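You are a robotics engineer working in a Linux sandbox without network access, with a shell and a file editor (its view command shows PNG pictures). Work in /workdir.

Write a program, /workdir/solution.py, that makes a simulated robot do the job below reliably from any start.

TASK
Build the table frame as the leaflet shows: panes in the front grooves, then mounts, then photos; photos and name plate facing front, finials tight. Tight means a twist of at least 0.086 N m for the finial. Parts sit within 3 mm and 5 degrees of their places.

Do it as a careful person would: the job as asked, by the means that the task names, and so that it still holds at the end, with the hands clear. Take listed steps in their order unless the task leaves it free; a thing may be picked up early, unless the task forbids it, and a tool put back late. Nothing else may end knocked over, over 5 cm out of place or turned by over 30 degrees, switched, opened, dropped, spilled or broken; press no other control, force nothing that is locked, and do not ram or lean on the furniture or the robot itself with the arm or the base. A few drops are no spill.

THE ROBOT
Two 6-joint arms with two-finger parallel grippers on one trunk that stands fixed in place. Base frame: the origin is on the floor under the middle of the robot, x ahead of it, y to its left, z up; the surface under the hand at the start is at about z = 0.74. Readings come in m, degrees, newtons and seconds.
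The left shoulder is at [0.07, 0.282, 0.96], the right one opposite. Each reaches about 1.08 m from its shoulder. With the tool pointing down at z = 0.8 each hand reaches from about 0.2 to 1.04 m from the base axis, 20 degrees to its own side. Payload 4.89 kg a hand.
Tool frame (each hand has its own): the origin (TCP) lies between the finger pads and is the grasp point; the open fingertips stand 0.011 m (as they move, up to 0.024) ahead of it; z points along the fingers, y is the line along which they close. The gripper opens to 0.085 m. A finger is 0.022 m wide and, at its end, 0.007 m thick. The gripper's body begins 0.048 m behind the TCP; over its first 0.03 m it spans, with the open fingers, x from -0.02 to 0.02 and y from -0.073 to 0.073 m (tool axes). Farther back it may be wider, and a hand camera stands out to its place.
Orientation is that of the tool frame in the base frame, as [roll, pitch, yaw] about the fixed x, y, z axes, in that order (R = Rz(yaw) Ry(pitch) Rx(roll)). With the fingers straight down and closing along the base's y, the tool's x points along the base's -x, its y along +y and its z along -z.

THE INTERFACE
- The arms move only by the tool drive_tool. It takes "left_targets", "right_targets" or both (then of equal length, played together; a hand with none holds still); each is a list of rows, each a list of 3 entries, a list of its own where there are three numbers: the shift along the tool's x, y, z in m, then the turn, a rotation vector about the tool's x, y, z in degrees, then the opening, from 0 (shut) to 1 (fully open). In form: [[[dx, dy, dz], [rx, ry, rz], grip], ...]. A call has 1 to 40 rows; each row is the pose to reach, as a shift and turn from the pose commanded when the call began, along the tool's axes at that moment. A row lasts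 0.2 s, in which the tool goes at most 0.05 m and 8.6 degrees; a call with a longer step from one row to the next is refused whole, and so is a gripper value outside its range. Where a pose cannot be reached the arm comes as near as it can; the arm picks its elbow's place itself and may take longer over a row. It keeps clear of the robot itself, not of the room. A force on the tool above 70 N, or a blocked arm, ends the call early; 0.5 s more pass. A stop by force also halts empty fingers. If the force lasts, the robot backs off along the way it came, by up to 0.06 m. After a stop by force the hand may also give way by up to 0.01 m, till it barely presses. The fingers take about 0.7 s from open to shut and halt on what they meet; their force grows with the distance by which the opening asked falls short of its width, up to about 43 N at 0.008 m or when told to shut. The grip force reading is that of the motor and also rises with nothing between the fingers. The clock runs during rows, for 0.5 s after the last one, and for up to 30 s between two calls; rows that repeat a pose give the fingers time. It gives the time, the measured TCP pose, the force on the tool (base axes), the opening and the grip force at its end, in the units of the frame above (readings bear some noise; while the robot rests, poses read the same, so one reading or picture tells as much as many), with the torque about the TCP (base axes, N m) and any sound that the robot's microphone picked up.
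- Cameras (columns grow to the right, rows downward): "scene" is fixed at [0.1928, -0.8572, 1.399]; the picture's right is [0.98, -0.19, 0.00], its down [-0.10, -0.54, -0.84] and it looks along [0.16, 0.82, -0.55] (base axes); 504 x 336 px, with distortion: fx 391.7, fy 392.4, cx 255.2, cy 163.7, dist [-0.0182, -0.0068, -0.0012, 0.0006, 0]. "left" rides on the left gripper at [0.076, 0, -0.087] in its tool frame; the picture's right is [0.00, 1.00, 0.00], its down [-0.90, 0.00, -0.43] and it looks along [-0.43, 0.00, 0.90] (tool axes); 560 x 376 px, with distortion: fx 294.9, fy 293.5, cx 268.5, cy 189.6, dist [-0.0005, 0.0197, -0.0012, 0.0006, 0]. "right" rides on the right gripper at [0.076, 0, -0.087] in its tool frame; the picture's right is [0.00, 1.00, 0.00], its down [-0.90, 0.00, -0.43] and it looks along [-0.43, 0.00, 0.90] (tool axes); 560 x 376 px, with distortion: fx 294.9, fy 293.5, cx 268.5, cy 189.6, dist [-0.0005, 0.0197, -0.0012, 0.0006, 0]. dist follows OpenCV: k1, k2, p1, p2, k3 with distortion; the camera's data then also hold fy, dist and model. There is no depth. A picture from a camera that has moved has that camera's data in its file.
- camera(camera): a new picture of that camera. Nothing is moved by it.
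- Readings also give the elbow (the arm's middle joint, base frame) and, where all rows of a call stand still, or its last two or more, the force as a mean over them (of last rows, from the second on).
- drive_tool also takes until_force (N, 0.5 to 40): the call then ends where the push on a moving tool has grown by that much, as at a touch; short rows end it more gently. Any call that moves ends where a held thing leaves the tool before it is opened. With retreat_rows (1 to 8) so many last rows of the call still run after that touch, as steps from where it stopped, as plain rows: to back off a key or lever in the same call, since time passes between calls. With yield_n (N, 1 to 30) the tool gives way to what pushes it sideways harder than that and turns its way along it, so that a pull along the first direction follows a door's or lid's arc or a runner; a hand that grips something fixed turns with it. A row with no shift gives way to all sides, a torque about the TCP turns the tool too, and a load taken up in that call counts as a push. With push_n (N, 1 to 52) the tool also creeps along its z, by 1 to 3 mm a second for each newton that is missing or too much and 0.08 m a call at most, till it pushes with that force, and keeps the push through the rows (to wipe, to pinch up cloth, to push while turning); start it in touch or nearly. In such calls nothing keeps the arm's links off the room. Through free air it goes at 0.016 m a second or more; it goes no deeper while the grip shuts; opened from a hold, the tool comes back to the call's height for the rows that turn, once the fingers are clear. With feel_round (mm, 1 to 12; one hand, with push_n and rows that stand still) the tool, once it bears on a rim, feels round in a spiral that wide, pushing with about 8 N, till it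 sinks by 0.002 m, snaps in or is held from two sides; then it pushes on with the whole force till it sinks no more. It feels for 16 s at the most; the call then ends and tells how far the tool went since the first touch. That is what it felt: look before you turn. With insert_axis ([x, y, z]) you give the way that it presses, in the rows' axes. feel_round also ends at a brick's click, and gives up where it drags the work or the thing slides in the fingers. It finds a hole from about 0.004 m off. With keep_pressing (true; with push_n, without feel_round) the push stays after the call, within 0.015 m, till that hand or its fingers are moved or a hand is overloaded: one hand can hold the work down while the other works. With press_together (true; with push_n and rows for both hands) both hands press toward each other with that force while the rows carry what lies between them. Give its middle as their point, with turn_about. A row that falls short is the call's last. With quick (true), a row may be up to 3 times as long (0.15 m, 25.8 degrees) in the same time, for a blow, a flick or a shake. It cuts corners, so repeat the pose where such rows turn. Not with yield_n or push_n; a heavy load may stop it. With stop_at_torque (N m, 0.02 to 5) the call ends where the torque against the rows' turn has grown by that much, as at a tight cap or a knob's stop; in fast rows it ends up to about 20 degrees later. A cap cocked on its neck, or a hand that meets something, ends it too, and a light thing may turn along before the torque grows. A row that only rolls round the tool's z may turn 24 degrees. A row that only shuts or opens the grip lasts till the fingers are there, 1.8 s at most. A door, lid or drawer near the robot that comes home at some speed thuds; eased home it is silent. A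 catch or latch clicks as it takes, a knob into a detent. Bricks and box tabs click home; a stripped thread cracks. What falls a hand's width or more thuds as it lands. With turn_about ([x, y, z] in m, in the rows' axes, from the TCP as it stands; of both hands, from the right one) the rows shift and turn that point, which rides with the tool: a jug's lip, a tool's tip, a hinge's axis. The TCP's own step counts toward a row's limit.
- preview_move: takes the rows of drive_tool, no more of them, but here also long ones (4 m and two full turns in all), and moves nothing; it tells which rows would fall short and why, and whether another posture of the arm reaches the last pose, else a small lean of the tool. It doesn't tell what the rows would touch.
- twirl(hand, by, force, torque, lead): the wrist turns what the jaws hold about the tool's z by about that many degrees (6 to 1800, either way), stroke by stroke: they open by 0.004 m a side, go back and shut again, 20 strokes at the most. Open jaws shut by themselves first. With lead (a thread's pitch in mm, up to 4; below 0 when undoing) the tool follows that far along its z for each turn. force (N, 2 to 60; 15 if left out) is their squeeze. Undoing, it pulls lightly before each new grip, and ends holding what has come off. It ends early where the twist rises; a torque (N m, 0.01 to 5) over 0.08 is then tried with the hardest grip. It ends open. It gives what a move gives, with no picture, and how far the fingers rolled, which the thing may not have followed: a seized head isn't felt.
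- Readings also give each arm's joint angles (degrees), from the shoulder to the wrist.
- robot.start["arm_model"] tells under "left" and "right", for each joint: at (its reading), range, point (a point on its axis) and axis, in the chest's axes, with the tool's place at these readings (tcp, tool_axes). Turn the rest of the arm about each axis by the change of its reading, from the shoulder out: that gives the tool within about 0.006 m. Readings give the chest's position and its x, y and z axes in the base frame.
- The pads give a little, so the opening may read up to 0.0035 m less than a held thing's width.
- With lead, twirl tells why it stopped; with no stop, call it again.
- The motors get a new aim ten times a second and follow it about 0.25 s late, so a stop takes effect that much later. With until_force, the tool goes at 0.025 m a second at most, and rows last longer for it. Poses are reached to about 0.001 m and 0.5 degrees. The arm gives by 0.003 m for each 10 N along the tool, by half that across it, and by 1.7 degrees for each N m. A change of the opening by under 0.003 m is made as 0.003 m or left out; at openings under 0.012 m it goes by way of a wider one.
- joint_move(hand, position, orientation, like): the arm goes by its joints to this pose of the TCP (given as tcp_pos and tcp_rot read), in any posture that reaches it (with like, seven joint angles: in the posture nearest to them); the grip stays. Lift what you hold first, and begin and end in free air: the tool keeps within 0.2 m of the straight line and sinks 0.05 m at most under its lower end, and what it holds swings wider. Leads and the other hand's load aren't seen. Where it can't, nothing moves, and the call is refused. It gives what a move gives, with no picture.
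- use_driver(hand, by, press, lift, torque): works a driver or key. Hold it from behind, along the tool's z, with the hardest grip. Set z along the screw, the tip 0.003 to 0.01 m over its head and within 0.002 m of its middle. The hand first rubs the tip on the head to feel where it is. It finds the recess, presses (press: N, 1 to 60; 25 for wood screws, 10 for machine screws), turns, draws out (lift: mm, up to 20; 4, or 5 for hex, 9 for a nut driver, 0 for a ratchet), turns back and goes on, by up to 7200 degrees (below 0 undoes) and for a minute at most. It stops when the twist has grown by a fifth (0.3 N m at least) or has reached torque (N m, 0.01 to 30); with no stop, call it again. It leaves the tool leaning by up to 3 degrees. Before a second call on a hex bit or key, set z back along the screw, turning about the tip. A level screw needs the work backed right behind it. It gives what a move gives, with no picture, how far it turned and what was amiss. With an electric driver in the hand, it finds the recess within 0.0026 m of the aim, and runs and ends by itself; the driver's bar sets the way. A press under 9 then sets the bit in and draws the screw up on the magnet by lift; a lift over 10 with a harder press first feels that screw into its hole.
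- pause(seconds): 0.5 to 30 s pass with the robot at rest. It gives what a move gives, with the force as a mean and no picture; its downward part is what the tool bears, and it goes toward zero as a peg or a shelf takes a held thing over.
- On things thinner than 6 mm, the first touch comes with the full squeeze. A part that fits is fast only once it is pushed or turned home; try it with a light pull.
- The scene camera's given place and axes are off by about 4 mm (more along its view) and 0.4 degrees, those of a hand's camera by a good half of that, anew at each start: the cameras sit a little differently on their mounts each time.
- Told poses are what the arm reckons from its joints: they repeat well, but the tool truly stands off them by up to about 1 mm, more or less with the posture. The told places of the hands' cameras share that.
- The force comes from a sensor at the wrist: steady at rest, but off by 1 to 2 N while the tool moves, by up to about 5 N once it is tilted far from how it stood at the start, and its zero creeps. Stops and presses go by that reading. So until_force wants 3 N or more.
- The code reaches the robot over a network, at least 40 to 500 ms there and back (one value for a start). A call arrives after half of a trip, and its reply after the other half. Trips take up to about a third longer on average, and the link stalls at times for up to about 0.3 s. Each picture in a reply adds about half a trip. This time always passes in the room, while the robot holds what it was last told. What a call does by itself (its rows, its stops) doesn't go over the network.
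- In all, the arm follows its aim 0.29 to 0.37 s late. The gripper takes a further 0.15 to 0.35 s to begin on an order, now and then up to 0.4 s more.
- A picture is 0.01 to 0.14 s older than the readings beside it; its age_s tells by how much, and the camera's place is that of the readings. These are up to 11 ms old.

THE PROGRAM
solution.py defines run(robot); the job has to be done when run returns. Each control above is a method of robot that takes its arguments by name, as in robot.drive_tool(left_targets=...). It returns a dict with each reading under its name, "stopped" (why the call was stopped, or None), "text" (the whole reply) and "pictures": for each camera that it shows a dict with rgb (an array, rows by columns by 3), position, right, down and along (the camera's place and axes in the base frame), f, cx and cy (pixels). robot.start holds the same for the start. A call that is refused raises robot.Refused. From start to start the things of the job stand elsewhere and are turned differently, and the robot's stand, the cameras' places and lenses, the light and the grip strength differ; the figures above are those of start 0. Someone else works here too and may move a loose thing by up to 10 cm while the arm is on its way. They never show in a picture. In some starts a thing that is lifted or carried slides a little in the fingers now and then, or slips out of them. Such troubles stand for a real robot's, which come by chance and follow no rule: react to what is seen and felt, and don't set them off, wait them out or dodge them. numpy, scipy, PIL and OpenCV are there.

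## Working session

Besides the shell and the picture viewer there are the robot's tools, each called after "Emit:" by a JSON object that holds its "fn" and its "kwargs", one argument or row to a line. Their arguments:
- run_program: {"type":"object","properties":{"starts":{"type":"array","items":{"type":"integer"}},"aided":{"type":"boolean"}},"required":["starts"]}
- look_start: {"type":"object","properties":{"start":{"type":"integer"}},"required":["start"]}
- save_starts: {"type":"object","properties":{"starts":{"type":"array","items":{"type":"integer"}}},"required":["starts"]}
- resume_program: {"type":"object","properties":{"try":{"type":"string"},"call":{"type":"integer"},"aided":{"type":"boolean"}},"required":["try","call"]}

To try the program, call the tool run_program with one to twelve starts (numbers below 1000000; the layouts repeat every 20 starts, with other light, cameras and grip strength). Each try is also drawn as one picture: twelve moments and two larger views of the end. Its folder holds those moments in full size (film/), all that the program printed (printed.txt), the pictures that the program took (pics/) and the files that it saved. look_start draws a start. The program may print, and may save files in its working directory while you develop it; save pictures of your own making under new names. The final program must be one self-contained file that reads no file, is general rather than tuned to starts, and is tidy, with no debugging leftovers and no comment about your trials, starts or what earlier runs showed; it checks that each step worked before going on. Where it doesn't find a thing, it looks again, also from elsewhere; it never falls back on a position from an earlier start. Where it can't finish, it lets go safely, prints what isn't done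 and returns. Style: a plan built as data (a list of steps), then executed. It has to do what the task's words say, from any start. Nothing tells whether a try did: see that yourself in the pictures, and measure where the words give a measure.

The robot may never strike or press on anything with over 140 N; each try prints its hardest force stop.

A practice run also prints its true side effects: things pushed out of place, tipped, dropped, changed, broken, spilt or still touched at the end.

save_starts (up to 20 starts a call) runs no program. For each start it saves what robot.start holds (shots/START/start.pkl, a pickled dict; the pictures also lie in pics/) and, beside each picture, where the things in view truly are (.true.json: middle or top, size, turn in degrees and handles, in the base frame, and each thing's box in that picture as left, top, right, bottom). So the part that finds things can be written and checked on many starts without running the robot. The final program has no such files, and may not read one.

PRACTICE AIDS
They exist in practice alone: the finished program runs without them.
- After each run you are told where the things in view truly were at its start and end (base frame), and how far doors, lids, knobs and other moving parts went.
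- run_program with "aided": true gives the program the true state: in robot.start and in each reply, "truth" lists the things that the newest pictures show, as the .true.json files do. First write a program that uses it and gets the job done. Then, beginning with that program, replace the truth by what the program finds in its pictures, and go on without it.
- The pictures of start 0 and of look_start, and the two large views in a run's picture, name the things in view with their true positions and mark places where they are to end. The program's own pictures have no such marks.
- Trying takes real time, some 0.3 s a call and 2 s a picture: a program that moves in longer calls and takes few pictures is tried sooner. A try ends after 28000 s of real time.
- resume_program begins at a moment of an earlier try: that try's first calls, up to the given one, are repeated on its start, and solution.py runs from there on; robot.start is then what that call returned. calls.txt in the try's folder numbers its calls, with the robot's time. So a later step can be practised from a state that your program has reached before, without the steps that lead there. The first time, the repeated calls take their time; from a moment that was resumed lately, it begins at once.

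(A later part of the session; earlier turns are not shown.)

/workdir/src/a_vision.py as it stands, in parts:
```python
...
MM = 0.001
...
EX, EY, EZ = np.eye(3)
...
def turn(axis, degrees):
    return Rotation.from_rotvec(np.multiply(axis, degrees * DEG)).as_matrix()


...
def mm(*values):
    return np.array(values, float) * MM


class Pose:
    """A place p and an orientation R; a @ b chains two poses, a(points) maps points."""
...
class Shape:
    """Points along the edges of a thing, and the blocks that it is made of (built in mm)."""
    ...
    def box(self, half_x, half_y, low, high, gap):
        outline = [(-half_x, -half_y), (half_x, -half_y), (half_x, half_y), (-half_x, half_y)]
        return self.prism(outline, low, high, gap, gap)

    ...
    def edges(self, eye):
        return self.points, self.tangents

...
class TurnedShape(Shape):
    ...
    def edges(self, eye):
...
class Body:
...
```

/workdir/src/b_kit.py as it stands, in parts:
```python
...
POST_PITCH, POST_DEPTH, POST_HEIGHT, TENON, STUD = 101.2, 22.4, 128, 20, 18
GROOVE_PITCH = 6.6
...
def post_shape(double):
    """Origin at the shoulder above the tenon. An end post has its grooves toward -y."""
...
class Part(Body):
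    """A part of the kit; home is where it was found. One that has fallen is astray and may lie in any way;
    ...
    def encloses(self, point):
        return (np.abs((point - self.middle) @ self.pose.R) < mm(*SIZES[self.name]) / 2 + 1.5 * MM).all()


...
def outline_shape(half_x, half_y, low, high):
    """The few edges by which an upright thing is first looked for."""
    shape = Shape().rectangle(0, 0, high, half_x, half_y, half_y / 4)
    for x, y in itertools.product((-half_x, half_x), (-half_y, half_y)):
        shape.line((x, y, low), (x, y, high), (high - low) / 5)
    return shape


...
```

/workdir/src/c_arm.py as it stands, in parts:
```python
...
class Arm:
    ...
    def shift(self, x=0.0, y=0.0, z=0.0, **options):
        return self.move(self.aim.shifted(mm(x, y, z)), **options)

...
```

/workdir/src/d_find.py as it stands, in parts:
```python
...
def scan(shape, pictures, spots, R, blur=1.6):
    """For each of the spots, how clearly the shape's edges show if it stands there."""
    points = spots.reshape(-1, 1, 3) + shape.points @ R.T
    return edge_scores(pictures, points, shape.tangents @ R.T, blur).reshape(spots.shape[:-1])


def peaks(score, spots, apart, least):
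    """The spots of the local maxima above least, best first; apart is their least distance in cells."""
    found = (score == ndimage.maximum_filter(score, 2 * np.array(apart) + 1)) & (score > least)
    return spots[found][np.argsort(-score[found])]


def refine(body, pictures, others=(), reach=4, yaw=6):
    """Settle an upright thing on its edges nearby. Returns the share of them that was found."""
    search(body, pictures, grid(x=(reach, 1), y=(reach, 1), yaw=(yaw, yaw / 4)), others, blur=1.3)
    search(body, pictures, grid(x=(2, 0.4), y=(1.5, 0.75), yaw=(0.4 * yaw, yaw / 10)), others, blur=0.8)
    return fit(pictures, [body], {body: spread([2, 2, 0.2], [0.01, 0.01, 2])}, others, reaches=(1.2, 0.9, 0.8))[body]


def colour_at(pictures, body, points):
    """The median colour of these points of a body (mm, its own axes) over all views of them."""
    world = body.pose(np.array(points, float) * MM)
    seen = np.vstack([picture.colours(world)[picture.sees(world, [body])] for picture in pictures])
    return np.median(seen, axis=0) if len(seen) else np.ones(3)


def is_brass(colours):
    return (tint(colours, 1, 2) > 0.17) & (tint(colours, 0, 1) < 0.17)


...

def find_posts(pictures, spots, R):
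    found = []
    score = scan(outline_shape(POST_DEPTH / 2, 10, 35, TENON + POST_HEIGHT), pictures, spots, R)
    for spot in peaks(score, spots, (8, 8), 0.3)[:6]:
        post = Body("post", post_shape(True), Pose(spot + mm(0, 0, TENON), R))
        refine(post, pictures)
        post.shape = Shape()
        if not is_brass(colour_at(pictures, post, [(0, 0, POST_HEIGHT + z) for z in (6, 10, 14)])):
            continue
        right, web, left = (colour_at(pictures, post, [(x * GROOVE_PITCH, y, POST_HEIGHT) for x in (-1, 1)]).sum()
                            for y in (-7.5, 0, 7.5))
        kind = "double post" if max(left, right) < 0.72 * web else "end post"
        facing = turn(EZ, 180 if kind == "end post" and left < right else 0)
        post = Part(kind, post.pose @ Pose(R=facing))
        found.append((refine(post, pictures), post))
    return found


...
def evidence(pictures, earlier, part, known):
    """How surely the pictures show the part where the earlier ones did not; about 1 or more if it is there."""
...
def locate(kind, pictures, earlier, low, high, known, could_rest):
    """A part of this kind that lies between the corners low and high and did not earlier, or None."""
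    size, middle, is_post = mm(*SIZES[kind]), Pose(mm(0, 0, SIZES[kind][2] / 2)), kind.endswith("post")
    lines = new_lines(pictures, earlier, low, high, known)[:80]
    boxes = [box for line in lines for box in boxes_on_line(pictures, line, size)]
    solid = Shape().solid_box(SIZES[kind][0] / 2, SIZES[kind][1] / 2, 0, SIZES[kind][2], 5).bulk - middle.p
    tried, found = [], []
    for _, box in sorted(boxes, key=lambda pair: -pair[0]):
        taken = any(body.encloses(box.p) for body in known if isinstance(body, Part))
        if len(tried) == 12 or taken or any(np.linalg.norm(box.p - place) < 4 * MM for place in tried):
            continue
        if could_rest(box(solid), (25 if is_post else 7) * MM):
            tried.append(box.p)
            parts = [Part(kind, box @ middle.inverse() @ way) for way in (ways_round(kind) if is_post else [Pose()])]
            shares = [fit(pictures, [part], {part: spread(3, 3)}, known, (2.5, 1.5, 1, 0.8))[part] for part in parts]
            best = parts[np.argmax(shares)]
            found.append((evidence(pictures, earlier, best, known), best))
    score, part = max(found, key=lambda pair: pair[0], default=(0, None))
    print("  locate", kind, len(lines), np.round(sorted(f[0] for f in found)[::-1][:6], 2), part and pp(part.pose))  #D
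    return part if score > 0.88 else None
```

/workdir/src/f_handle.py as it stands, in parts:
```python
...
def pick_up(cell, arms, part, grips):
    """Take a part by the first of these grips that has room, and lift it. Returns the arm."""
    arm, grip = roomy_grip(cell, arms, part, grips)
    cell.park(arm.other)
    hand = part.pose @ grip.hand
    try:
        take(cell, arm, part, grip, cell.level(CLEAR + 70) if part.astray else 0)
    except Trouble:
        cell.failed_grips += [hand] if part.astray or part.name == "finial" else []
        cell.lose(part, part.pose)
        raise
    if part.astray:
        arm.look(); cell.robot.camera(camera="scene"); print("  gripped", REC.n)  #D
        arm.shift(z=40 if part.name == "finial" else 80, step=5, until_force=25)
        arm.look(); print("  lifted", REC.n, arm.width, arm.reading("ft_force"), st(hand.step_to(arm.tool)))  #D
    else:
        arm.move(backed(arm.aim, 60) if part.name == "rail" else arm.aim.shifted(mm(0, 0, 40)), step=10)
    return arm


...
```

```bash
cd /workdir; cat src/0_head.py src/b_kit.py src/c_arm.py; cat dev/t47.py dev/t60.py dev/h.py dev/rec.py dev/e10.py dev/e9.py
```

```text
"""Build the table frame for three photos, in the leaflet's order: posts, photos (back grooves), mounts
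(middle grooves), panes (front grooves), top rail, finials and name plate.

The hand cameras find the base and the parts by laying edge models of them on the pictures. One hand carries a
part while the other watches it; it is felt into its seat, let go and checked there. A part that slips or is
moved is looked for again, picked up as it lies and passed from hand to hand till it is the right way round.
The steps are the list PLAN at the end of the file.
"""


# ---------------------------------------------------------------- the kit (mm; x to the back, y to the left)

BASE_HEIGHT = 30
POST_PITCH, POST_DEPTH, POST_HEIGHT, TENON, STUD = 101.2, 22.4, 128, 20, 18
GROOVE_PITCH = 6.6
SHEET_WIDTH, SHEET_HEIGHT, BORDER = 88.9, 127, 14
RAIL_WIDTH, RAIL_LENGTH, RAIL_HEIGHT = 26, 336, 12
SLOT_X, SLOT_DEPTH, SLOT_LEAN, PLATE_WIDTH, PLATE_HEIGHT = -28, 9, 9, 70, 29.5
FINIAL_WIDTH, FINIAL_WAIST, FINIAL_HEIGHT = 21, 15.7, 26
POST_Y = [POST_PITCH * (1.5 - i) for i in range(4)]


def base_shape():
    """Origin in the middle of the top face."""
    shape = Shape().rectangle(0, 0, 0, 40, 180, 5).block((-40, -180, -BASE_HEIGHT), (40, 180, 0))
    for y in POST_Y:
        shape.rectangle(0, y, 0, 6.55, 6.55, 1.7)
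    return shape.rectangle(SLOT_X, 0, 0, 1.65, 35.6, 4)


def post_shape(double):
    """Origin at the shoulder above the tenon. An end post has its grooves toward -y."""
    half = POST_DEPTH / 2
    walls = [-half] + [GROOVE_PITCH * i + side for i in (-1, 0, 1) for side in (-2, 2)] + [half]
    comb = [(-half, -10)]
    for a, b in zip(walls[1:-1:2], walls[2::2]):
        comb += [(a, -10), (a, -5), (b, -5), (b, -10)]
    comb.append((half, -10))
    back = [(-x, -y) for x, y in comb] if double else [(half, 10), (-half, 10)]
    shape = Shape().prism(comb + back, 0, POST_HEIGHT, 1.6, 6.5)
    for a, b in zip(walls[::2], walls[1::2]):
        shape.block((a, -10, 0), (b, 10, POST_HEIGHT))
    shape.block((-half, -5, 0), (half, 5 if double else 10, POST_HEIGHT))
    shape.solid_box(6, 6, -TENON, 0, 2)
    return shape.block((-3, -3, POST_HEIGHT), (3, 3, POST_HEIGHT + STUD))


def photo_shape():
    return Shape().solid_box(1.45, SHEET_WIDTH / 2, 0, SHEET_HEIGHT, 2.5)


def pane_shape():
    return Shape(clear=True).solid_box(1.4, SHEET_WIDTH / 2, 0, SHEET_HEIGHT, 2.5)


def mount_shape():
    half, top, border = SHEET_WIDTH / 2, SHEET_HEIGHT, BORDER
    shape = Shape().box(1.4, half, 0, top, 2.5)
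    for x in (-1.4, 1.4):
        shape.loop([(x, border - half, border), (x, half - border, border),
                    (x, half - border, top - border), (x, border - half, top - border)], 4)
    for side in (-1, 1):
        shape.block((-1.4, side * half, 0), (1.4, side * (half - border), top))
    return shape.block((-1.4, -half, 0), (1.4, half, border)).block((-1.4, -half, top - border), (1.4, half, top))


def rail_shape():
    shape = Shape().solid_box(RAIL_WIDTH / 2, RAIL_LENGTH / 2, 0, RAIL_HEIGHT, 4)
    for y in POST_Y:
        shape.circle((0, y, RAIL_HEIGHT), 3.8, 20)
    return shape


def plate_shape():
    return Shape().solid_box(1, PLATE_WIDTH / 2, 0, PLATE_HEIGHT, 1.5)


def finial_shape():
    """Origin in the middle of the waist, where it is widest."""
    profile = [(0, 7.6), (8, 7.6), (12, 10.5), (19.4, 10.5), (24, 6.5), (FINIAL_HEIGHT, 0)]
    return TurnedShape([(z - FINIAL_WAIST, radius) for z, radius in profile])


SHAPES = {"end post": post_shape(False), "double post": post_shape(True), "hill photo": photo_shape(),
          "boat photo": photo_shape(), "sunset photo": photo_shape(), "mount": mount_shape(), "pane": pane_shape(),
          "rail": rail_shape(), "name plate": plate_shape(), "finial": finial_shape()}
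POST_SIZE, SHEET_SIZE = (POST_DEPTH, 20, POST_HEIGHT), (2.6, SHEET_WIDTH, SHEET_HEIGHT)
SIZES = {"end post": POST_SIZE, "double post": POST_SIZE, "hill photo": SHEET_SIZE, "boat photo": SHEET_SIZE,
         "sunset photo": SHEET_SIZE, "mount": SHEET_SIZE, "pane": SHEET_SIZE,
         "rail": (RAIL_WIDTH, RAIL_LENGTH, RAIL_HEIGHT), "name plate": (2, PLATE_WIDTH, PLATE_HEIGHT),
         "finial": (FINIAL_WIDTH, FINIAL_WIDTH, 0)}


def ways_round(kind):
    """The poses, in a part's own axes, in which it fills much the same box."""
    middle = Pose(mm(0, 0, SIZES[kind][2] / 2))
    yaws = (0, 180, 90, 270) if kind.endswith("post") else (0, 180)
    return [middle @ Pose(R=turn(EZ, yaw) @ turn(EX, roll)) @ middle.inverse() for roll in (0, 180) for yaw in yaws]


class Part(Body):
    """A part of the kit; home is where it was found. One that has fallen is astray and may lie in any way;
    sureness is then how clearly it has been seen which way round it is."""

    def __init__(self, kind, pose):
        super().__init__(kind, SHAPES[kind], pose)
        self.home, self.astray, self.sureness = pose, False, np.inf

    @property
    def middle(self):
        return self.pose(mm(0, 0, SIZES[self.name][2] / 2))

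    def encloses(self, point):
        return (np.abs((point - self.middle) @ self.pose.R) < mm(*SIZES[self.name]) / 2 + 1.5 * MM).all()


def jig_shape():
    """The stops round the two ends of the base."""
    shape = Shape()
    for side in (-1, 1):
        shape.block((-48, 146 * side, -BASE_HEIGHT), (48, 174 * side, -10))
        shape.block((-34, 180 * side, -BASE_HEIGHT), (34, 188 * side, -10))
    return shape


def holder_shape(kind):
    """What a post, a sheet or the plate stands in, in that part's axes."""
    if kind.endswith("post"):
        return Shape().block((-16, -16, -TENON), (16, 16, -2))
    inner, outer, height = (15, 33, 8) if kind == "name plate" else (22, 45, 18)
    return Shape().block((-10, inner, 0), (10, outer, height)).block((-10, -inner, 0), (10, -outer, height))


def outline_shape(half_x, half_y, low, high):
    """The few edges by which an upright thing is first looked for."""
    shape = Shape().rectangle(0, 0, high, half_x, half_y, half_y / 4)
    for x, y in itertools.product((-half_x, half_x), (-half_y, half_y)):
        shape.line((x, y, low), (x, y, high), (high - low) / 5)
    return shape


# ---------------------------------------------------------------- the gripper (mm, tool axes)

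FULL_OPENING = 85
CAMERA = Pose(mm(75.6, 0, -86.55), turn(EY, -25.5) @ turn(EZ, 90))


def fingertip(opening):
    """How far the fingertips stand ahead of the TCP: they swing forward as they shut."""
    return np.sqrt(57 ** 2 - (opening / 2 - 3.5) ** 2) - 31.5 - 1.4 * (1 - opening / FULL_OPENING) + 0.9


def gripper_shape(opening):
    """What the gripper may hide in a picture."""
    tip, half = fingertip(opening), opening / 2
    shape = Shape().block((-38, -43, -300), (38, 43, -62)).block((60, -22, -125), (95, 22, -98))
    for side in (-1, 1):
        shape.block((-12, side * (half - 0.3), tip + 1), (12, side * (half + 15), tip - 40))
        shape.block((-20, side * half, tip - 36), (20, side * (half + 35), -90))
        shape.block((-12, side * half, tip - 45), (12, side * 75, -90))
    return shape


@functools.lru_cache
def hand_shape(opening):
    """The room that the gripper and its camera take up."""
    tip, half = fingertip(opening), opening / 2
    shape = Shape().block((-38, -45, -130), (38, 45, -62))
    shape.block((38, -24, -125), (98, 24, -72)).block((-58, -24, -130), (-38, 24, -82))
    for side in (-1, 1):
        shape.block((-11, side * half, tip - 8), (11, side * (half + 7.5), tip))
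        shape.block((-11, side * half, tip - 20), (11, side * (half + 12), tip - 8))
        shape.block((-14, side * half, tip - 38), (14, side * (half + 16), tip - 20))
        shape.block((-20, side * min(half, 8), -60), (20, side * min(half + 32, 73), tip - 38))
        shape.block((-20, 0, -75), (20, side * max(half + 32, 60), -45))
        shape.block((-20, 0, -100), (20, side * (64 + 0.22 * half), -62))
    return shape


def jaws_shape(opening):
    """The space between the fingers."""
    return Shape().block((-11, -opening / 2, fingertip(opening) - 38), (11, opening / 2, fingertip(opening)))


def open_pads_shape():
    """The edges of the open fingers that their own camera sees."""
    shape = Shape()
    for side in (-1, 1):
        for x, y in ((11.2, 43.96), (11.2, 49.03), (-10.85, 42.6)):
            shape.line((x, side * y, -24), (x, side * y, 6), 2)
        shape.line((-7, side * 42.6, 10.9), (7, side * 42.6, 10.9), 2)
        shape.line((11.2, side * 45, -26.7), (11.2, side * 48.6, -26.7), 1)
    return shape


# ---------------------------------------------------------------- the arms

SHOULDER = mm(60, 420, 960)
UPPER_ARM, FOREARM, WRIST_OFFSET, WRIST_LINK, HAND_LENGTH, LINK_RADIUS = mm(425, 392, 130, 100, 242, 62)
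TWIST_LIMIT, CROSSING_LIMIT = 168, 250 * MM
TRUNK_CORNER, TRUNK_RADIUS = mm(70, 282), 200 * MM
WALL_LIMITS = mm(730, 535)

Posture = namedtuple("Posture", "links twist span in_reach")


class Trouble(Exception):
    """A step did not work out."""


class Missing(Exception):
    """A part cannot be found or reached, so trying again is of no use."""


def pointing(yaw=0.0, lean=0.0):
    """Fingers down, the camera looking along yaw; lean tips the fingers forward, away from the camera."""
    return turn(EZ, yaw) @ np.diag([-1.0, 1.0, -1.0]) @ turn(EY, -lean)


def backed(hand, distance):
    """The hand drawn back along its fingers by so many millimetres."""
    return hand @ Pose(mm(0, 0, -distance))


def waypoints(start, targets, step):
    """Poses along straight lines from the start through the targets, at most step millimetres apart."""
    poses = []
    for last, target in zip([start, *targets], targets):
        change = last.step_to(target)
        rows = int(max(np.linalg.norm(change[:3]) / (step * MM), np.linalg.norm(change[3:]) / (8 * DEG))) + 1
        poses += [last.nudged(change * (i + 1) / rows) for i in range(rows)]
    return poses


class Arm:
    """One arm and its load: held is the load's pose in the hand, drift the arm's own error where it is now."""

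    def __init__(self, cell, name):
        self.cell, self.name = cell, name
        self.side = 1 if name == "left" else -1
        self.mount = Body("mount", None, Pose())
        self.aim = self.tool
        self.opening = FULL_OPENING
        self.load, self.held, self.drift, self.least_width = None, None, Pose(), 0.0

    def reading(self, key):
        return np.array(self.cell.readings[f"{self.name}_{key}"], float)

    @property
    def other(self):
        return self.cell.arms[-self.side]

    @property
    def tool(self):
        angles = self.reading("tcp_rot")
        return Pose(self.reading("tcp_pos"), Rotation.from_euler("xyz", angles, degrees=True).as_matrix())

    @property
    def width(self):
        return float(self.reading("gripper_width")) / MM

    @property
    def gripper(self):
        return Body("gripper", gripper_shape(self.width), self.tool)

    def hand_for(self, pose):
        """The pose of the hand that puts its load at this pose."""
        return self.drift.inverse() @ pose @ self.held.inverse()

    @property
    def load_pose(self):
        return self.drift @ self.tool @ self.held

    def azimuth(self, wrist):
        """The direction of the arm's plane with the wrist at this place."""
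        x, y = wrist[0] - SHOULDER[0], wrist[1] - SHOULDER[1] * self.side
        return (np.arctan2(y, x) + self.side * np.arcsin(min(WRIST_OFFSET / np.hypot(x, y), 1))) / DEG

    def posture(self, hand):
        """Points along the forearm and wrist, and the angle of the last joint, at this pose of the hand."""
        wrist = hand.p - HAND_LENGTH * hand.R[:, 2]
        normal = turn(EZ, self.azimuth(wrist))[:, 1]
        outward = unit(np.cross(hand.R[:, 2], normal))
        bend = wrist - WRIST_LINK * outward
        end, shoulder = bend + self.side * WRIST_OFFSET * normal, SHOULDER * (1, self.side, 1)
        span = np.linalg.norm(end - shoulder)
        along = (UPPER_ARM ** 2 - FOREARM ** 2 + span ** 2) / (2 * span)
        up = np.sqrt(max(UPPER_ARM ** 2 - along ** 2, 0))
        elbow = shoulder + (along * (end - shoulder) + up * np.cross(end - shoulder, normal)) / span
        chain = [(elbow + end) / 2, end, bend, wrist, (wrist + hand.p) / 2]
        twist = np.arctan2(-outward @ hand.R[:, 1], -outward @ hand.R[:, 0]) / DEG
        links = np.linspace(chain[:-1], chain[1:], 4).reshape(-1, 3)
        in_reach = (0.16 < span < 0.8 and abs(twist) < TWIST_LIMIT and abs(hand.R[:, 2] @ normal) < 0.93
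                    and max(-self.side * point[1] for point in (wrist, hand.p)) < CROSSING_LIMIT
                    and (np.vstack([links, hand(CAMERA.p)])[:, :2] < WALL_LIMITS).all()
                    and cdist(links[:, :2], [TRUNK_CORNER * (1, -self.side)]).min() > TRUNK_RADIUS)
        return Posture(links, twist, span, in_reach)

    def drawn_in(self, hand):
        """The pose, moved toward the shoulder as far as the arm's length needs."""
        inward = unit((SHOULDER * (1, self.side, 1) - hand.p) * (1, 1, 0))
        poses = (hand.shifted(inward * distance * MM) for distance in range(0, 300, 10))
        return next((pose for pose in poses if self.posture(pose).span < 0.8), hand)

    def room(self, hand, opening, obstacles, floor):
        """How far (mm) hand and arm stay from the obstacles and the floor's level; below 0 if out of reach."""
        shape, (links, _, _, in_reach) = hand_shape(opening), self.posture(hand)
        middles, halves = shape.blocks.mean(axis=1), np.ptp(shape.blocks, axis=1) / 2
        lowest = min((hand(middles)[:, 2] - halves @ np.abs(hand.R[2])).min(), links[:, 2].min() - LINK_RADIUS)
        if lowest < floor or not in_reach:
            return -1.0
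        close = obstacles.data[obstacles.query_ball_point(hand(mm(20, 0, -55)), 0.125)]
        by_links = obstacles.query(links, distance_upper_bound=0.1)[0].min() - LINK_RADIUS
        return min(shape.distance(hand.inverse()(close)), lowest - floor, by_links) / MM

    def call(self, control, **arguments):
        reply = self.cell.readings = getattr(self.cell.robot, control)(**arguments)
        if self.load and self.opening == 0 and self.width < self.least_width:
            part = self.load
            self.cell.lose(part, self.load_pose)
            raise Trouble(f"the {part.name} slipped out of the fingers")
        return reply

    def rows(self, poses):
        steps = [self.aim.step_to(pose) for pose in poses]
        return {f"{self.name}_targets": [[s[:3].tolist(), (s[3:] / DEG).tolist(), self.opening / FULL_OPENING]
                                         for s in steps]}

    def drive(self, poses, **options):
        """Run through these poses, one a row. Returns why it stopped early, or None."""
        for first in range(0, len(poses), 40):
            batch = poses[first:first + 40]
            reply = self.call("drive_tool", **self.rows(batch), **options)
            if reply["stopped"] or "out of reach" in reply["text"]:
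                self.aim = self.tool
                return reply["stopped"] or "out of reach"
            self.aim = batch[-1]
        return None

    def move(self, *targets, step=40, **options):
        """Straight lines through the targets, at most step millimetres a row."""
        return self.drive(waypoints(self.aim, targets, step) + [targets[-1]], **options)

    def shift(self, x=0.0, y=0.0, z=0.0, **options):
        return self.move(self.aim.shifted(mm(x, y, z)), **options)

    def grip(self, opening):
        self.opening = opening
        return self.drive([self.aim] * 2)

    def route(self, target, height):
        """Up to the height, across and down. Wide turns are made fingers down, so the wrist stays off its stop."""
        ends = [self.tool, target]
        top = max(height, *(pose.p[2] for pose in ends))
        first, last = (pose.at_height(top) for pose in ends)
        twists = [self.posture(pose).twist for pose in (first, last)]
        stations = int(max(np.ptp(twists), np.linalg.norm(first.step_to(last)[3:]) / DEG) / 110)
        ways = [first] if top - ends[0].p[2] > 2 * MM else []
        for *place, twist in np.linspace([*first.p, twists[0]], [*last.p, twists[1]], stations + 2)[1:-1]:
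            ways.append(Pose(place, pointing(self.azimuth(place) + twist)))
        ways += [last] if top - target.p[2] > 2 * MM else []
        return [self.drawn_in(pose) for pose in ways] + [target]

    def go(self, target, height=0.0):
        """Move in free air."""
        self.aim = self.tool
        stopped = self.move(*self.route(target, height))
        if self.tool.near(target, 25, 5) and not self.tool.near(target, 3, 1.5):
            self.aim = self.tool
            stopped = self.move(target)
        if not self.tool.near(target, 5, 2):
            raise Trouble(f"the {self.name} arm did not get where it was sent ({stopped or 'it fell short'})")

    def look(self):
        data = self.cell.robot.camera(camera=self.name)["pictures"][self.name]
        picture = Picture(data, self.mount, [self.gripper, self.other.gripper])
        picture.told.p = self.tool.p + picture.told.R @ CAMERA.R.T @ CAMERA.p
        return picture
# benchmark of locate alone on stray parts
exec(open('/workdir/dev/h.py').read())
import re,ast,builtins,time
C=[('014_start16',67,(-29,-81,10)),('014_start16',150,(-104,-180,-6)),('014_start16',275,(-74,-222,-10)),('014_start16',444,(34,-236,-11)),('014_start16',521,(-36,92,10)),('014_start16',673,(-51,4,-7)),('014_start16',738,(-26,386,-29)),
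('014_start17',67,(-26,-163,83)),('014_start17',413,(98,-345,14)),('014_start17',521,(-42,124,4)),
('014_start18',67,(-18,-138,83)),('014_start18',183,(-233,-239,-2)),('014_start18',237,(-75,489,-32)),('014_start18',388,(18,-341,8)),('014_start18',550,(133,-261,-29)),
('014_start19',162,(-160,-245,63)),('014_start19',255,(-11,158,77)),('014_start19',342,(-13,-224,32)),('014_start19',499,(120,-251,-19)),('014_start19',631,(-48,274,-11)),
('014_start2',103,(1,-92,10)),('014_start2',311,(112,178,-11)),('014_start2',516,(23,-285,-19)),('014_start2',710,(130,-113,-29)),('014_start2',787,(-46,102,21)),
('015_start100',574,(-150,3,-23)),('015_start102',1061,(-14,578,-41)),('015_start104',431,(-75,35,-24)),('015_start104',804,(-72,-37,-14)),('015_start108',621,(-55,2,-29)),
('018_start127',269,'?'),('022_start140',310,'?'),('022_start140',394,'?'),('022_start140',2433,'?'),('022_start142',287,'?'),('022_start142',376,'?'),('022_start142',681,'?'),('022_start143',88,'?'),('022_start143',108,'?'),('022_start143',1332,'?'),
('022_start141',220,None),('022_start141',244,None),('022_start141',266,None),('022_start141',298,None),('022_start141',331,None),('022_start141',443,None),('022_start141',568,None)]
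def case(run,n,cache={}):
    log,files,S,dbg=rundata(run)
    kind,calls=next((m.group(1),c) for m in re.finditer(r"VIEWS '([a-z ]+)' (\[.*\])",dbg) for c in [ast.literal_eval(m.group(2))] if c and c[0]>n)
    cell=load(run,'seek%d'%n)
    if run not in cache: cache.clear(); cache[run]=first(cell)
    cell.first_pictures=cache[run]
    P=[pic(cell,c) for c in calls]
    fit(P, cell.frame + cell.loose, {p.slack: spread(0.5, 0.05) for p in P})
    if cell.fallen: x,y,_=cell.offset(Pose(cell.fallen[0].middle))
    else: x,y=cell.offset(Pose(P[0].pose.p))[:2]
    return cell,kind,P,x,y
if __name__=='__main__':
  for i in eval(sys.argv[1]):
    if i>=len(C): break
    run,n,T=C[i]; cell,kind,P,x,y=case(run,n)
    out=[]; print=lambda *a: out.append(' '.join(str(x) for x in a))
    t=time.time(); part=cell.find_stray(kind,P,x,y); print=builtins.print
    m=part and cell.offset(Pose(part.middle)).round().astype(int).tolist()
    v='?' if T=='?' else ('OK' if not part else 'GHOST') if T is None else 'MISS' if not part else 'OK' if np.linalg.norm(np.subtract(m,T))<3.5 else 'BAD'
    print(i,run[4:],n,kind,v,m,T if v in('BAD','MISS') else '',[re.search(r'\[.*?\]',o).group(0) for o in out if 'locate' in o][-1:],round(time.time()-t),flush=True)
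exec(open('/workdir/dev/t47.py').read().split("if __name__")[0])
run='025_start169'; n=[s[1] for s in rundata(run)[2] if str(s[0]).startswith('seek')][0]
cell,kind,P,x,y=case(run,n)
low, high = cell.at(x - 250, y - 280, TABLE - 4).p, cell.at(min(x + 250, 280), y + 280, 290).p
L=new_lines(P,cell.first_pictures,low,high,cell.known)
T=np.array([0.382,-0.258,0.835]); print(len(L))
size=mm(*SIZES[kind])
for i,l in enumerate(L):
    if np.linalg.norm((l-T)[:,:2],axis=1).max()<0.02:
        print(i,(l-T)/MM,[(round(s,2),((b.p-T)/MM).round().tolist()) for s,b in sorted(boxes_on_line(P,l,size),key=lambda p:-p[0])[:2]])
boxes=sorted([b for l in L[:80] for b in boxes_on_line(P,l,size)],key=lambda p:-p[0])
print([(round(s,2),cell.offset(b).round().astype(int).tolist()) for s,b in boxes[:25]])
for yaw in (-9,81,171,261):
    part=Part(kind,Pose(T-mm(0,0,63),turn(EZ,yaw+90))); sh=fit(P,[part],{part:spread(3,3)},cell.known,(2.5,1.5,1,0.8))[part]
    print(yaw,sh,evidence(P,cell.first_pictures,part,cell.known),cell.offset(part.pose))
exec(open('/workdir/dev/replay.py').read())
import types
REC=types.SimpleNamespace(n=0)
_src=open('/workdir/dev/rec.py').read()
exec(_src[_src.index('def _U('):_src.index('def snapshot')]); exec(_src[_src.index('def restore'):_src.index('_seek=')])
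@functools.lru_cache(2)
def rundata(run):
    f=glob.glob('/workdir/runs/%s'%run)[0]
    log=pickle.load(open(f+'/log.pkl','rb'))
    files=[x for x in sorted(glob.glob(f+'/pics/*.png'),key=lambda x:int(os.path.basename(x).split('_')[0])) if not os.path.basename(x).startswith('000')]
    cams=[i for i,l in enumerate(log) if l[0]=='camera']
    return log,dict(zip(cams,files[len(files)-len(cams):])),pickle.load(open(f+'/states.pkl','rb')),open(f+'/dbg.txt').read()
def load(run,tag):
    log,files,S,_=rundata(run); t,n,d=[s for s in S if str(s[0])==str(tag)][0]
    o=[l[2] for l in log[:n+1] if 'left_tcp_pos' in l[2]][-1]
    cell=Cell(types.SimpleNamespace(start=o)); restore(cell,d); cell.run=run; return cell
def pic(cell,call):
    log,files,_,_=rundata(cell.run); keep=cell.readings
    cell.readings=[l[2] for l in log[:call+1] if 'left_tcp_pos' in l[2]][-1]
    h=log[call][1]['camera']; data=dict(log[call][2]['pictures'][h]); data['rgb']=cv2.imread(files[call])[:,:,::-1]
    cell.robot.camera=lambda camera: {'pictures':{h:data}}
    p=cell.arms[1 if h=='left' else -1].look(); p.call=call; p.truth=log[call][2].get('truth'); cell.readings=keep; return p
def first(cell):
    log,files,S,_=rundata(cell.run); return [pic(cell,c) for c in sorted(files) if c<=S[0][1]][1:]


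import pickle as _pk, time as _tm, base64 as _b64
class Rec:
    def __init__(s, r):
        global REC
        REC=s; s.r=r; s.start=r.start; s.Refused=r.Refused; s.log=[('start',{},s.strip(r.start))]; s.t0=_tm.time(); s.n=0; s.fits=[]; s.states=[]
    def strip(s,o):
        o=dict(o); o['pictures']={c:{k:v for k,v in p.items() if k!='rgb'} for c,p in o.get('pictures',{}).items()}; return o
    def __getattr__(s,name):
        f=getattr(s.r,name)
        def g(**kw):
            o=f(**kw); s.n+=1
            s.log.append((name,kw,s.strip(o)))
            if name not in('camera','preview_move') and (VERBOSE or (o.get('stopped') and 'as much as was asked' not in o['text']) or 'sound' in o['text'] or 'heard' in o['text']):
                h=kw.get('hand') or ('left' if 'left_targets' in kw else 'right')
                extra=[l for l in o['text'].split('\n') if not l.startswith(('left','right','chest','clock','truth','done'))]
                print('     #%d %s %s t=%.0f'%(s.n,name[:5],h[0],o['clock']),np.round(np.array(o[h+'_tcp_pos'])*1000,1),o[h+'_tcp_rot'],'F',o[h+'_ft_force'],'w',o[h+'_gripper_width'],' | '.join(l for l in extra if not l.startswith(('hardest press','stops so far','strokes'))).replace('; the commanded pose is now the measured one','')[:300])
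            return o
        return g
    def save(s):
        _pk.dump(s.log,open('log.pkl','wb')); _pk.dump(s.fits,open('fits.pkl','wb')); _pk.dump(s.states,open('states.pkl','wb'))
VERBOSE=False
import builtins as _bi
_DBG=open('dbg.txt','w')
def print(*a):
    _bi.print(*a,file=_DBG,flush=True)
np.set_printoptions(precision=2, suppress=True, linewidth=200)
np.set_printoptions(legacy='1.25') if np.__version__[0]=='2' else 0
def st(s): return np.concatenate([s[:3]*1000,s[3:]/DEG])
def pp(P): return np.concatenate([P.p*1000,rotvec(P.R)/DEG])
_look=Arm.look
def _look2(self):
    p=_look(self); p.call=REC.n; return p
Arm.look=_look2
_fit=fit
def fit(pictures,bodies,free,*a,**k):
    r=_fit(pictures,bodies,free,*a,**k)
    REC.fits.append((REC.n,[(p.call,p.pose.p,p.pose.R) for p in pictures if p.told.p[2]<5],[(b.name,b.pose.p,b.pose.R,r[b]) for b in bodies if b.name!='pads']))
    return r
def _P(P): return (P.p.tolist(),P.R.tolist())
def _B(b): return (b.name,_P(b.pose),_P(b.home),b.astray)
def _U(t):
    b=Part(t[0],Pose(*t[1])); b.home=Pose(*t[2]); b.astray=t[3]; return b
def snapshot(cell,tag):
    REC.states.append((tag,REC.n,dict(base=_P(cell.base.pose),loose=[_B(b) for b in cell.loose],fallen=[_B(b) for b in cell.fallen],built={tuple(k):_B(b) for k,b in cell.built.items()},
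        fixtures=[(b.shape.blocks.tolist(),_P(b.pose)) for b in cell.fixtures],
        arms={s:(_P(a.mount.pose),_P(a.aim),a.opening,a.load and (_B(a.load),_P(a.held),a.least_width)) for s,a in cell.arms.items()})))
    REC.save()
def old_first(cell,run):
    import glob,os
    f='/workdir/runs/'+run; log=_pk.load(open(f+'/log.pkl','rb')); n=_pk.load(open(f+'/states.pkl','rb'))[0][1]
    files=[x for x in sorted(glob.glob(f+'/pics/*.png'),key=lambda x:int(os.path.basename(x).split('_')[0])) if not os.path.basename(x).startswith('000')]
    out=[]
    for i,x in zip([i for i,l in enumerate(log) if l[0]=='camera'],files):
        if i>n: break
        h=log[i][1]['camera']; data=dict(log[i][2]['pictures'][h]); data['rgb']=cv2.imread(x)[:,:,::-1]
        keep=cell.readings,cell.robot; cell.readings=log[i-1][2]
        class R: camera=staticmethod(lambda camera:{'pictures':{h:data}})
        cell.robot=R; out.append(cell.arms[1 if h=='left' else -1].look()); cell.readings,cell.robot=keep
    return out[1:]
def restore(cell,d):
    cell.base=Body('base',base_shape(),Pose(*d['base'])); cell.loose=[_U(t) for t in d['loose']]; cell.fallen=[_U(t) for t in d['fallen']]; cell.built={k:_U(t) for k,t in d['built'].items()}
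    cell.fixtures=[]
    for blocks,P in d['fixtures']:
        sh=Shape(); sh.blocks=np.array(blocks); cell.fixtures.append(Body('fixture',sh,Pose(*P)))
    for s,(m,aim,o,load) in d['arms'].items():
        a=cell.arms[s]; a.mount.pose=Pose(*m); a.aim=Pose(*aim); a.opening=o
        if load: a.load=_U(load[0]); a.held=Pose(*load[1]); a.least_width=load[2]
    if cell.fixtures: cell.fixtures[0].shape=jig_shape()
    if globals().get('RUN'): cell.first_pictures=old_first(cell,RUN)
_seek=Cell.seek
def _seek2(self,part,seat=None):
    snapshot(self,'seek%d'%REC.n); return _seek(self,part,seat)
Cell.seek=_seek2
import traceback
def run(robot):
    r=Rec(robot); cell=Cell(r)
    try:
        try:
            if STATE: restore(cell,STATE)
            else: cell.survey(); snapshot(cell,'survey')
            build(cell)
        except (Trouble, Missing, robot.Refused) as trouble:
            print(f"Stopping: {trouble}"); print(traceback.format_exc())
        for tidy_up in (stand_back, put_down) if cell.base else ():
            with contextlib.suppress(Trouble, robot.Refused):
                tidy_up(cell)
        print('UNDONE',[f"{step.kind} {step.place + 1}" for step in PLAN if (step.kind, step.place) not in cell.built])
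    except Exception: print(traceback.format_exc())
    finally: r.save()
import traceback
_call=Arm.call
FUSE=[None]
def _call2(self,control,**kw):
    key=self.name+'_targets'
    if FUSE[0] is not None and self.load and self.opening==0 and key in kw:
        rows=kw[key]
        if FUSE[0]<len(rows):
            k=int(FUSE[0]); FUSE[0]=None
            rows=[r if i<k else [r[0],r[1],min(1,(self.width+7)/85)] for i,r in enumerate(rows[:k+4])]
            rows+=[rows[-1]]*2
            self.cell.readings=self.cell.robot.drive_tool(**{key:rows})
            print('  DROP',self.load.name,self.cell.offset(self.load_pose))
            self.aim=self.tool; self.cell.lose(self.load,self.load_pose); raise Trouble('dropped')
        FUSE[0]-=len(rows)
    return _call(self,control,**kw)
Arm.call=_call2
def run(robot):
    r=Rec(robot); cell=Cell(r); rng=np.random.default_rng(int(np.asarray(robot.start['pictures']['left']['rgb'],np.int64).sum())+SEED)
    try:
        if STATE: restore(cell,STATE)
        else: cell.survey(); snapshot(cell,'survey')
        for i,step in enumerate(PLAN):
            if (step.kind,step.place) in cell.built or i in SKIP: continue
            FUSE[0]=int(rng.integers(2,9) if rng.random()<0.25 else rng.integers(8,26)) if rng.random()<RATE(i) and not cell.fallen else None
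            print('STEP',i,step.kind,step.place,FUSE,r.n)
            try:
                part,seat=perform(cell,step)
                part.pose=Pose([*part.pose.p[:2],seat.p[2]],seat.R); cell.built[step.kind,step.place]=part; cell.failed_grips.clear()
            except Missing as e:
                print('  GAVE UP',e); FUSE[0]=None
                if i<4: break
                stand_back(cell); put_down(cell); cell.fallen.clear()
                for p in cell.loose:
                    if p.astray and p.name!='finial': cell.fixtures.append(p)
                cell.loose=[p for p in cell.loose if not p.astray]
                for p in cell.fixtures:
                    if not len(p.shape.blocks): p.shape.blocks=np.zeros((1,2,3))
            snapshot(cell,i)
        stand_back(cell)
    except Exception: print(traceback.format_exc())
    finally: r.save()
```

```bash
cd /workdir; cp -r src dev/src_v7; cat dev/ed.py; python3 - <<'P'
import re
def sub(f,a,b):
    s=open(f).read(); assert s.count(a)==1,(f,a,s.count(a)); open(f,'w').write(s.replace(a,b))
sub('src/f_handle.py','arm.shift(z=40 if part.name == "finial" else 80','arm.shift(z=25 if part.name == "finial" else 80')
sub('src/d_find.py','''        taken = any(body.encloses(box.p) for body in known if isinstance(body, Part))
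        if len(tried) == 12 or taken or any(np.linalg.norm(box.p - place) < 4 * MM for place in tried):
''','''        if len(tried) == 12 or taken(box.p) or any(np.linalg.norm(box.p - place) < 4 * MM for place in tried):
''')
sub('src/d_find.py','''            found.append((evidence(pictures, earlier, best, known), best))
''','''            if not taken(best.middle):
                found.append((evidence(pictures, earlier, best, known), best))
''')
sub('src/d_find.py','''    """A part of this kind that lies between the corners low and high and did not earlier, or None."""
''','''    """A part of this kind that lies between the corners low and high and did not earlier, or None."""
    def taken(point):
        return any(body.encloses(point) for body in known if isinstance(body, Part))

''')
sub('src/d_find.py','''def find_posts(pictures, spots, R):
    found = []
    score = scan(outline_shape(POST_DEPTH / 2, 10, 35, TENON + POST_HEIGHT), pictures, spots, R)
    for spot in peaks(score, spots, (8, 8), 0.3)[:6]:
        post = Body("post", post_shape(True), Pose(spot + mm(0, 0, TENON), R))
        refine(post, pictures)
        post.shape = Shape()
        if not is_brass(colour_at(pictures, post, [(0, 0, POST_HEIGHT + z) for z in (6, 10, 14)])):
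            continue
        right, web, left = (colour_at(pictures, post, [(x * GROOVE_PITCH, y, POST_HEIGHT) for x in (-1, 1)]).sum()
                            for y in (-7.5, 0, 7.5))
        kind = "double post" if max(left, right) < 0.72 * web else "end post"
        facing = turn(EZ, 180 if kind == "end post" and left < right else 0)
        post = Part(kind, post.pose @ Pose(R=facing))
        found.append((refine(post, pictures), post))
    return found
''','''def settle_post(pictures, pose):
    """The post that stands at about this pose, known by its brass stud and its grooves, and the share of its edges."""
    post = Body("post", post_shape(True), pose)
    refine(post, pictures)
    post.shape = Shape()
    if not is_brass(colour_at(pictures, post, [(0, 0, POST_HEIGHT + z) for z in (6, 10, 14)])):
        return 0.0, None
    right, web, left = (colour_at(pictures, post, [(x * GROOVE_PITCH, y, POST_HEIGHT) for x in (-1, 1)]).sum()
                        for y in (-7.5, 0, 7.5))
    kind = "double post" if max(left, right) < 0.72 * web else "end post"
    post = Part(kind, post.pose @ Pose(R=turn(EZ, 180 if kind == "end post" and left < right else 0)))
    return refine(post, pictures), post


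def find_posts(pictures, spots, R):
    """The upright posts. One that shows badly when taken to stand square is tried in all other directions."""
    found = []
    score = scan(outline_shape(POST_DEPTH / 2, 10, 35, TENON + POST_HEIGHT), pictures, spots, R)
    for spot in peaks(score, spots, (8, 8), 0.3)[:10]:
        tried = [settle_post(pictures, Pose(spot + mm(0, 0, TENON), R))]
        if 0 < tried[0][0] < 0.55:
            tried += [settle_post(pictures, tried[0][1].pose @ Pose(R=turn(EZ, yaw))) for yaw in range(15, 180, 15)]
        found.append(max(tried, key=lambda pair: pair[0]))
    return [(share, post) for share, post in found if share > 0.45]
''')
P
grep -h "found" runs/024*/dbg.txt | grep -o "('[a-z ]*', 0\.[0-9]*" | grep -E "end|doub" | sort -t, -k2 -n | sed -n '1,6p;$p'; grep -n "found" runs/025_start169/dbg.txt | head -5; grep -nE "GAVE|UNDONE|Stopping|^[a-z ]+ [0-9]: " runs/025_start16[569]/dbg.txt | cut -c1-160 | head -40
```

```text
def sub(f,a,b):
    s=open('/workdir/src/'+f).read(); assert s.count(a)==1,(f,a,s.count(a)); open('/workdir/src/'+f,'w').write(s.replace(a,b))
('double', 0.64
('double', 0.68
('double', 0.68
('double', 0.71
('double', 0.72
('double', 0.72
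('end po', 0.88
1:  found [('end po', 0.82, -145, 250, 0), ('double', 0.73, -45, 250, 0), ('mount', 0.76, 100, 365, 0), ('mount', 0.69, 100, 245, 0), ('pane', 0.58, 10, 364, 0), ('pane', 0.69, -75, 365, 0), ('pane', 0.74, -160, 365, 0), ('end po', 0.73, -145, -250, 0), ('double', 0.7, -45, -250, 0), ('boat p', 0.71, 70, -358, 0), ('sunset', 0.75, -160, -358, 0), ('mount', 0.66, 100, -240, 0), ('hill p', 0.73, -45, -372, 0)]
2:  found [('name p', 0.71, -163, 0, 0), ('finial', 0.76, -176, 184, 89), ('finial', 0.71, -163, 80, 0), ('finial', 0.69, -181, -178, 89), ('rail', 0.9, -103, 0, 0)]
43:  found [('mount', 0.79, 100, 365, 0), ('mount', 0.7, 100, 245, 0), ('pane', 0.69, -75, 365, 0), ('pane', 0.63, 10, 365, 0), ('pane', 0.73, -160, 365, 0), ('end po', 0.38, -80, -209, 0), ('boat p', 0.71, 70, -358, 0), ('sunset', 0.75, -160, -358, 0), ('hill p', 0.74, -45, -372, 0), ('mount', 0.65, 101, -240, 0)]
46:  found [('mount', 0.79, 100, 365, 0), ('mount', 0.71, 100, 245, 0), ('pane', 0.71, -75, 365, 0), ('pane', 0.74, -160, 365, 0), ('pane', 0.6, 10, 364, 0), ('end po', 0.27, -80, -209, 0), ('boat p', 0.69, 70, -358, 0), ('sunset', 0.74, -160, -358, 0), ('hill p', 0.74, -45, -372, 0), ('mount', 0.65, 100, -240, 0)]
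49:  found [('mount', 0.79, 100, 365, 0), ('mount', 0.7, 100, 245, 0), ('pane', 0.73, -75, 365, 0), ('pane', 0.64, 10, 365, 0), ('pane', 0.75, -160, 365, 0), ('end po', 0.27, -79, -208, 0), ('boat p', 0.7, 70, -358, 0), ('sunset', 0.74, -160, -358, 0), ('mount', 0.63, 100, -240, 0), ('hill p', 0.73, -45, -372, 0)]
runs/025_start165/dbg.txt:75:mount 1: dropped
runs/025_start165/dbg.txt:92:mount 2: the mount slipped out of the fingers
runs/025_start165/dbg.txt:110:mount 3: dropped
runs/025_start165/dbg.txt:115:  GAVE UP the mount lies where the fingers cannot get at it
runs/025_start165/dbg.txt:157:finial 2: dropped
runs/025_start165/dbg.txt:177:finial 2: the finial slipped out of the fingers
runs/025_start165/dbg.txt:263:name plate 1: dropped
runs/025_start166/dbg.txt:29:double post 2: dropped
runs/025_start166/dbg.txt:67:sunset photo 3: dropped
runs/025_start166/dbg.txt:117:pane 1: dropped
runs/025_start166/dbg.txt:127:pane 2: dropped
runs/025_start166/dbg.txt:134:  GAVE UP the pane lies where the fingers cannot get at it
runs/025_start166/dbg.txt:171:finial 1: dropped
runs/025_start166/dbg.txt:193:finial 3: dropped
runs/025_start169/dbg.txt:19:end post 4: dropped
runs/025_start169/dbg.txt:45:end post 1: the end post is no longer where it was
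runs/025_start169/dbg.txt:48:end post 1: the end post is no longer where it was
runs/025_start169/dbg.txt:51:end post 1: the end post is no longer where it was
runs/025_start169/dbg.txt:54:end post 1: the end post is no longer where it was
runs/025_start169/dbg.txt:57:end post 1: the end post is no longer where it was
runs/025_start169/dbg.txt:60:end post 1: the end post is no longer where it was
runs/025_start169/dbg.txt:63:end post 1: the end post is no longer where it was
runs/025_start169/dbg.txt:66:end post 1: the end post is no longer where it was
runs/025_start169/dbg.txt:69:end post 1: the end post is no longer where it was
runs/025_start169/dbg.txt:72:end post 1: the end post is no longer where it was
runs/025_start169/dbg.txt:75:end post 1: the end post is no longer where it was
runs/025_start169/dbg.txt:78:end post 1: the end post is no longer where it was
runs/025_start169/dbg.txt:79:  GAVE UP the end post could not be fitted in 12 attempts
```

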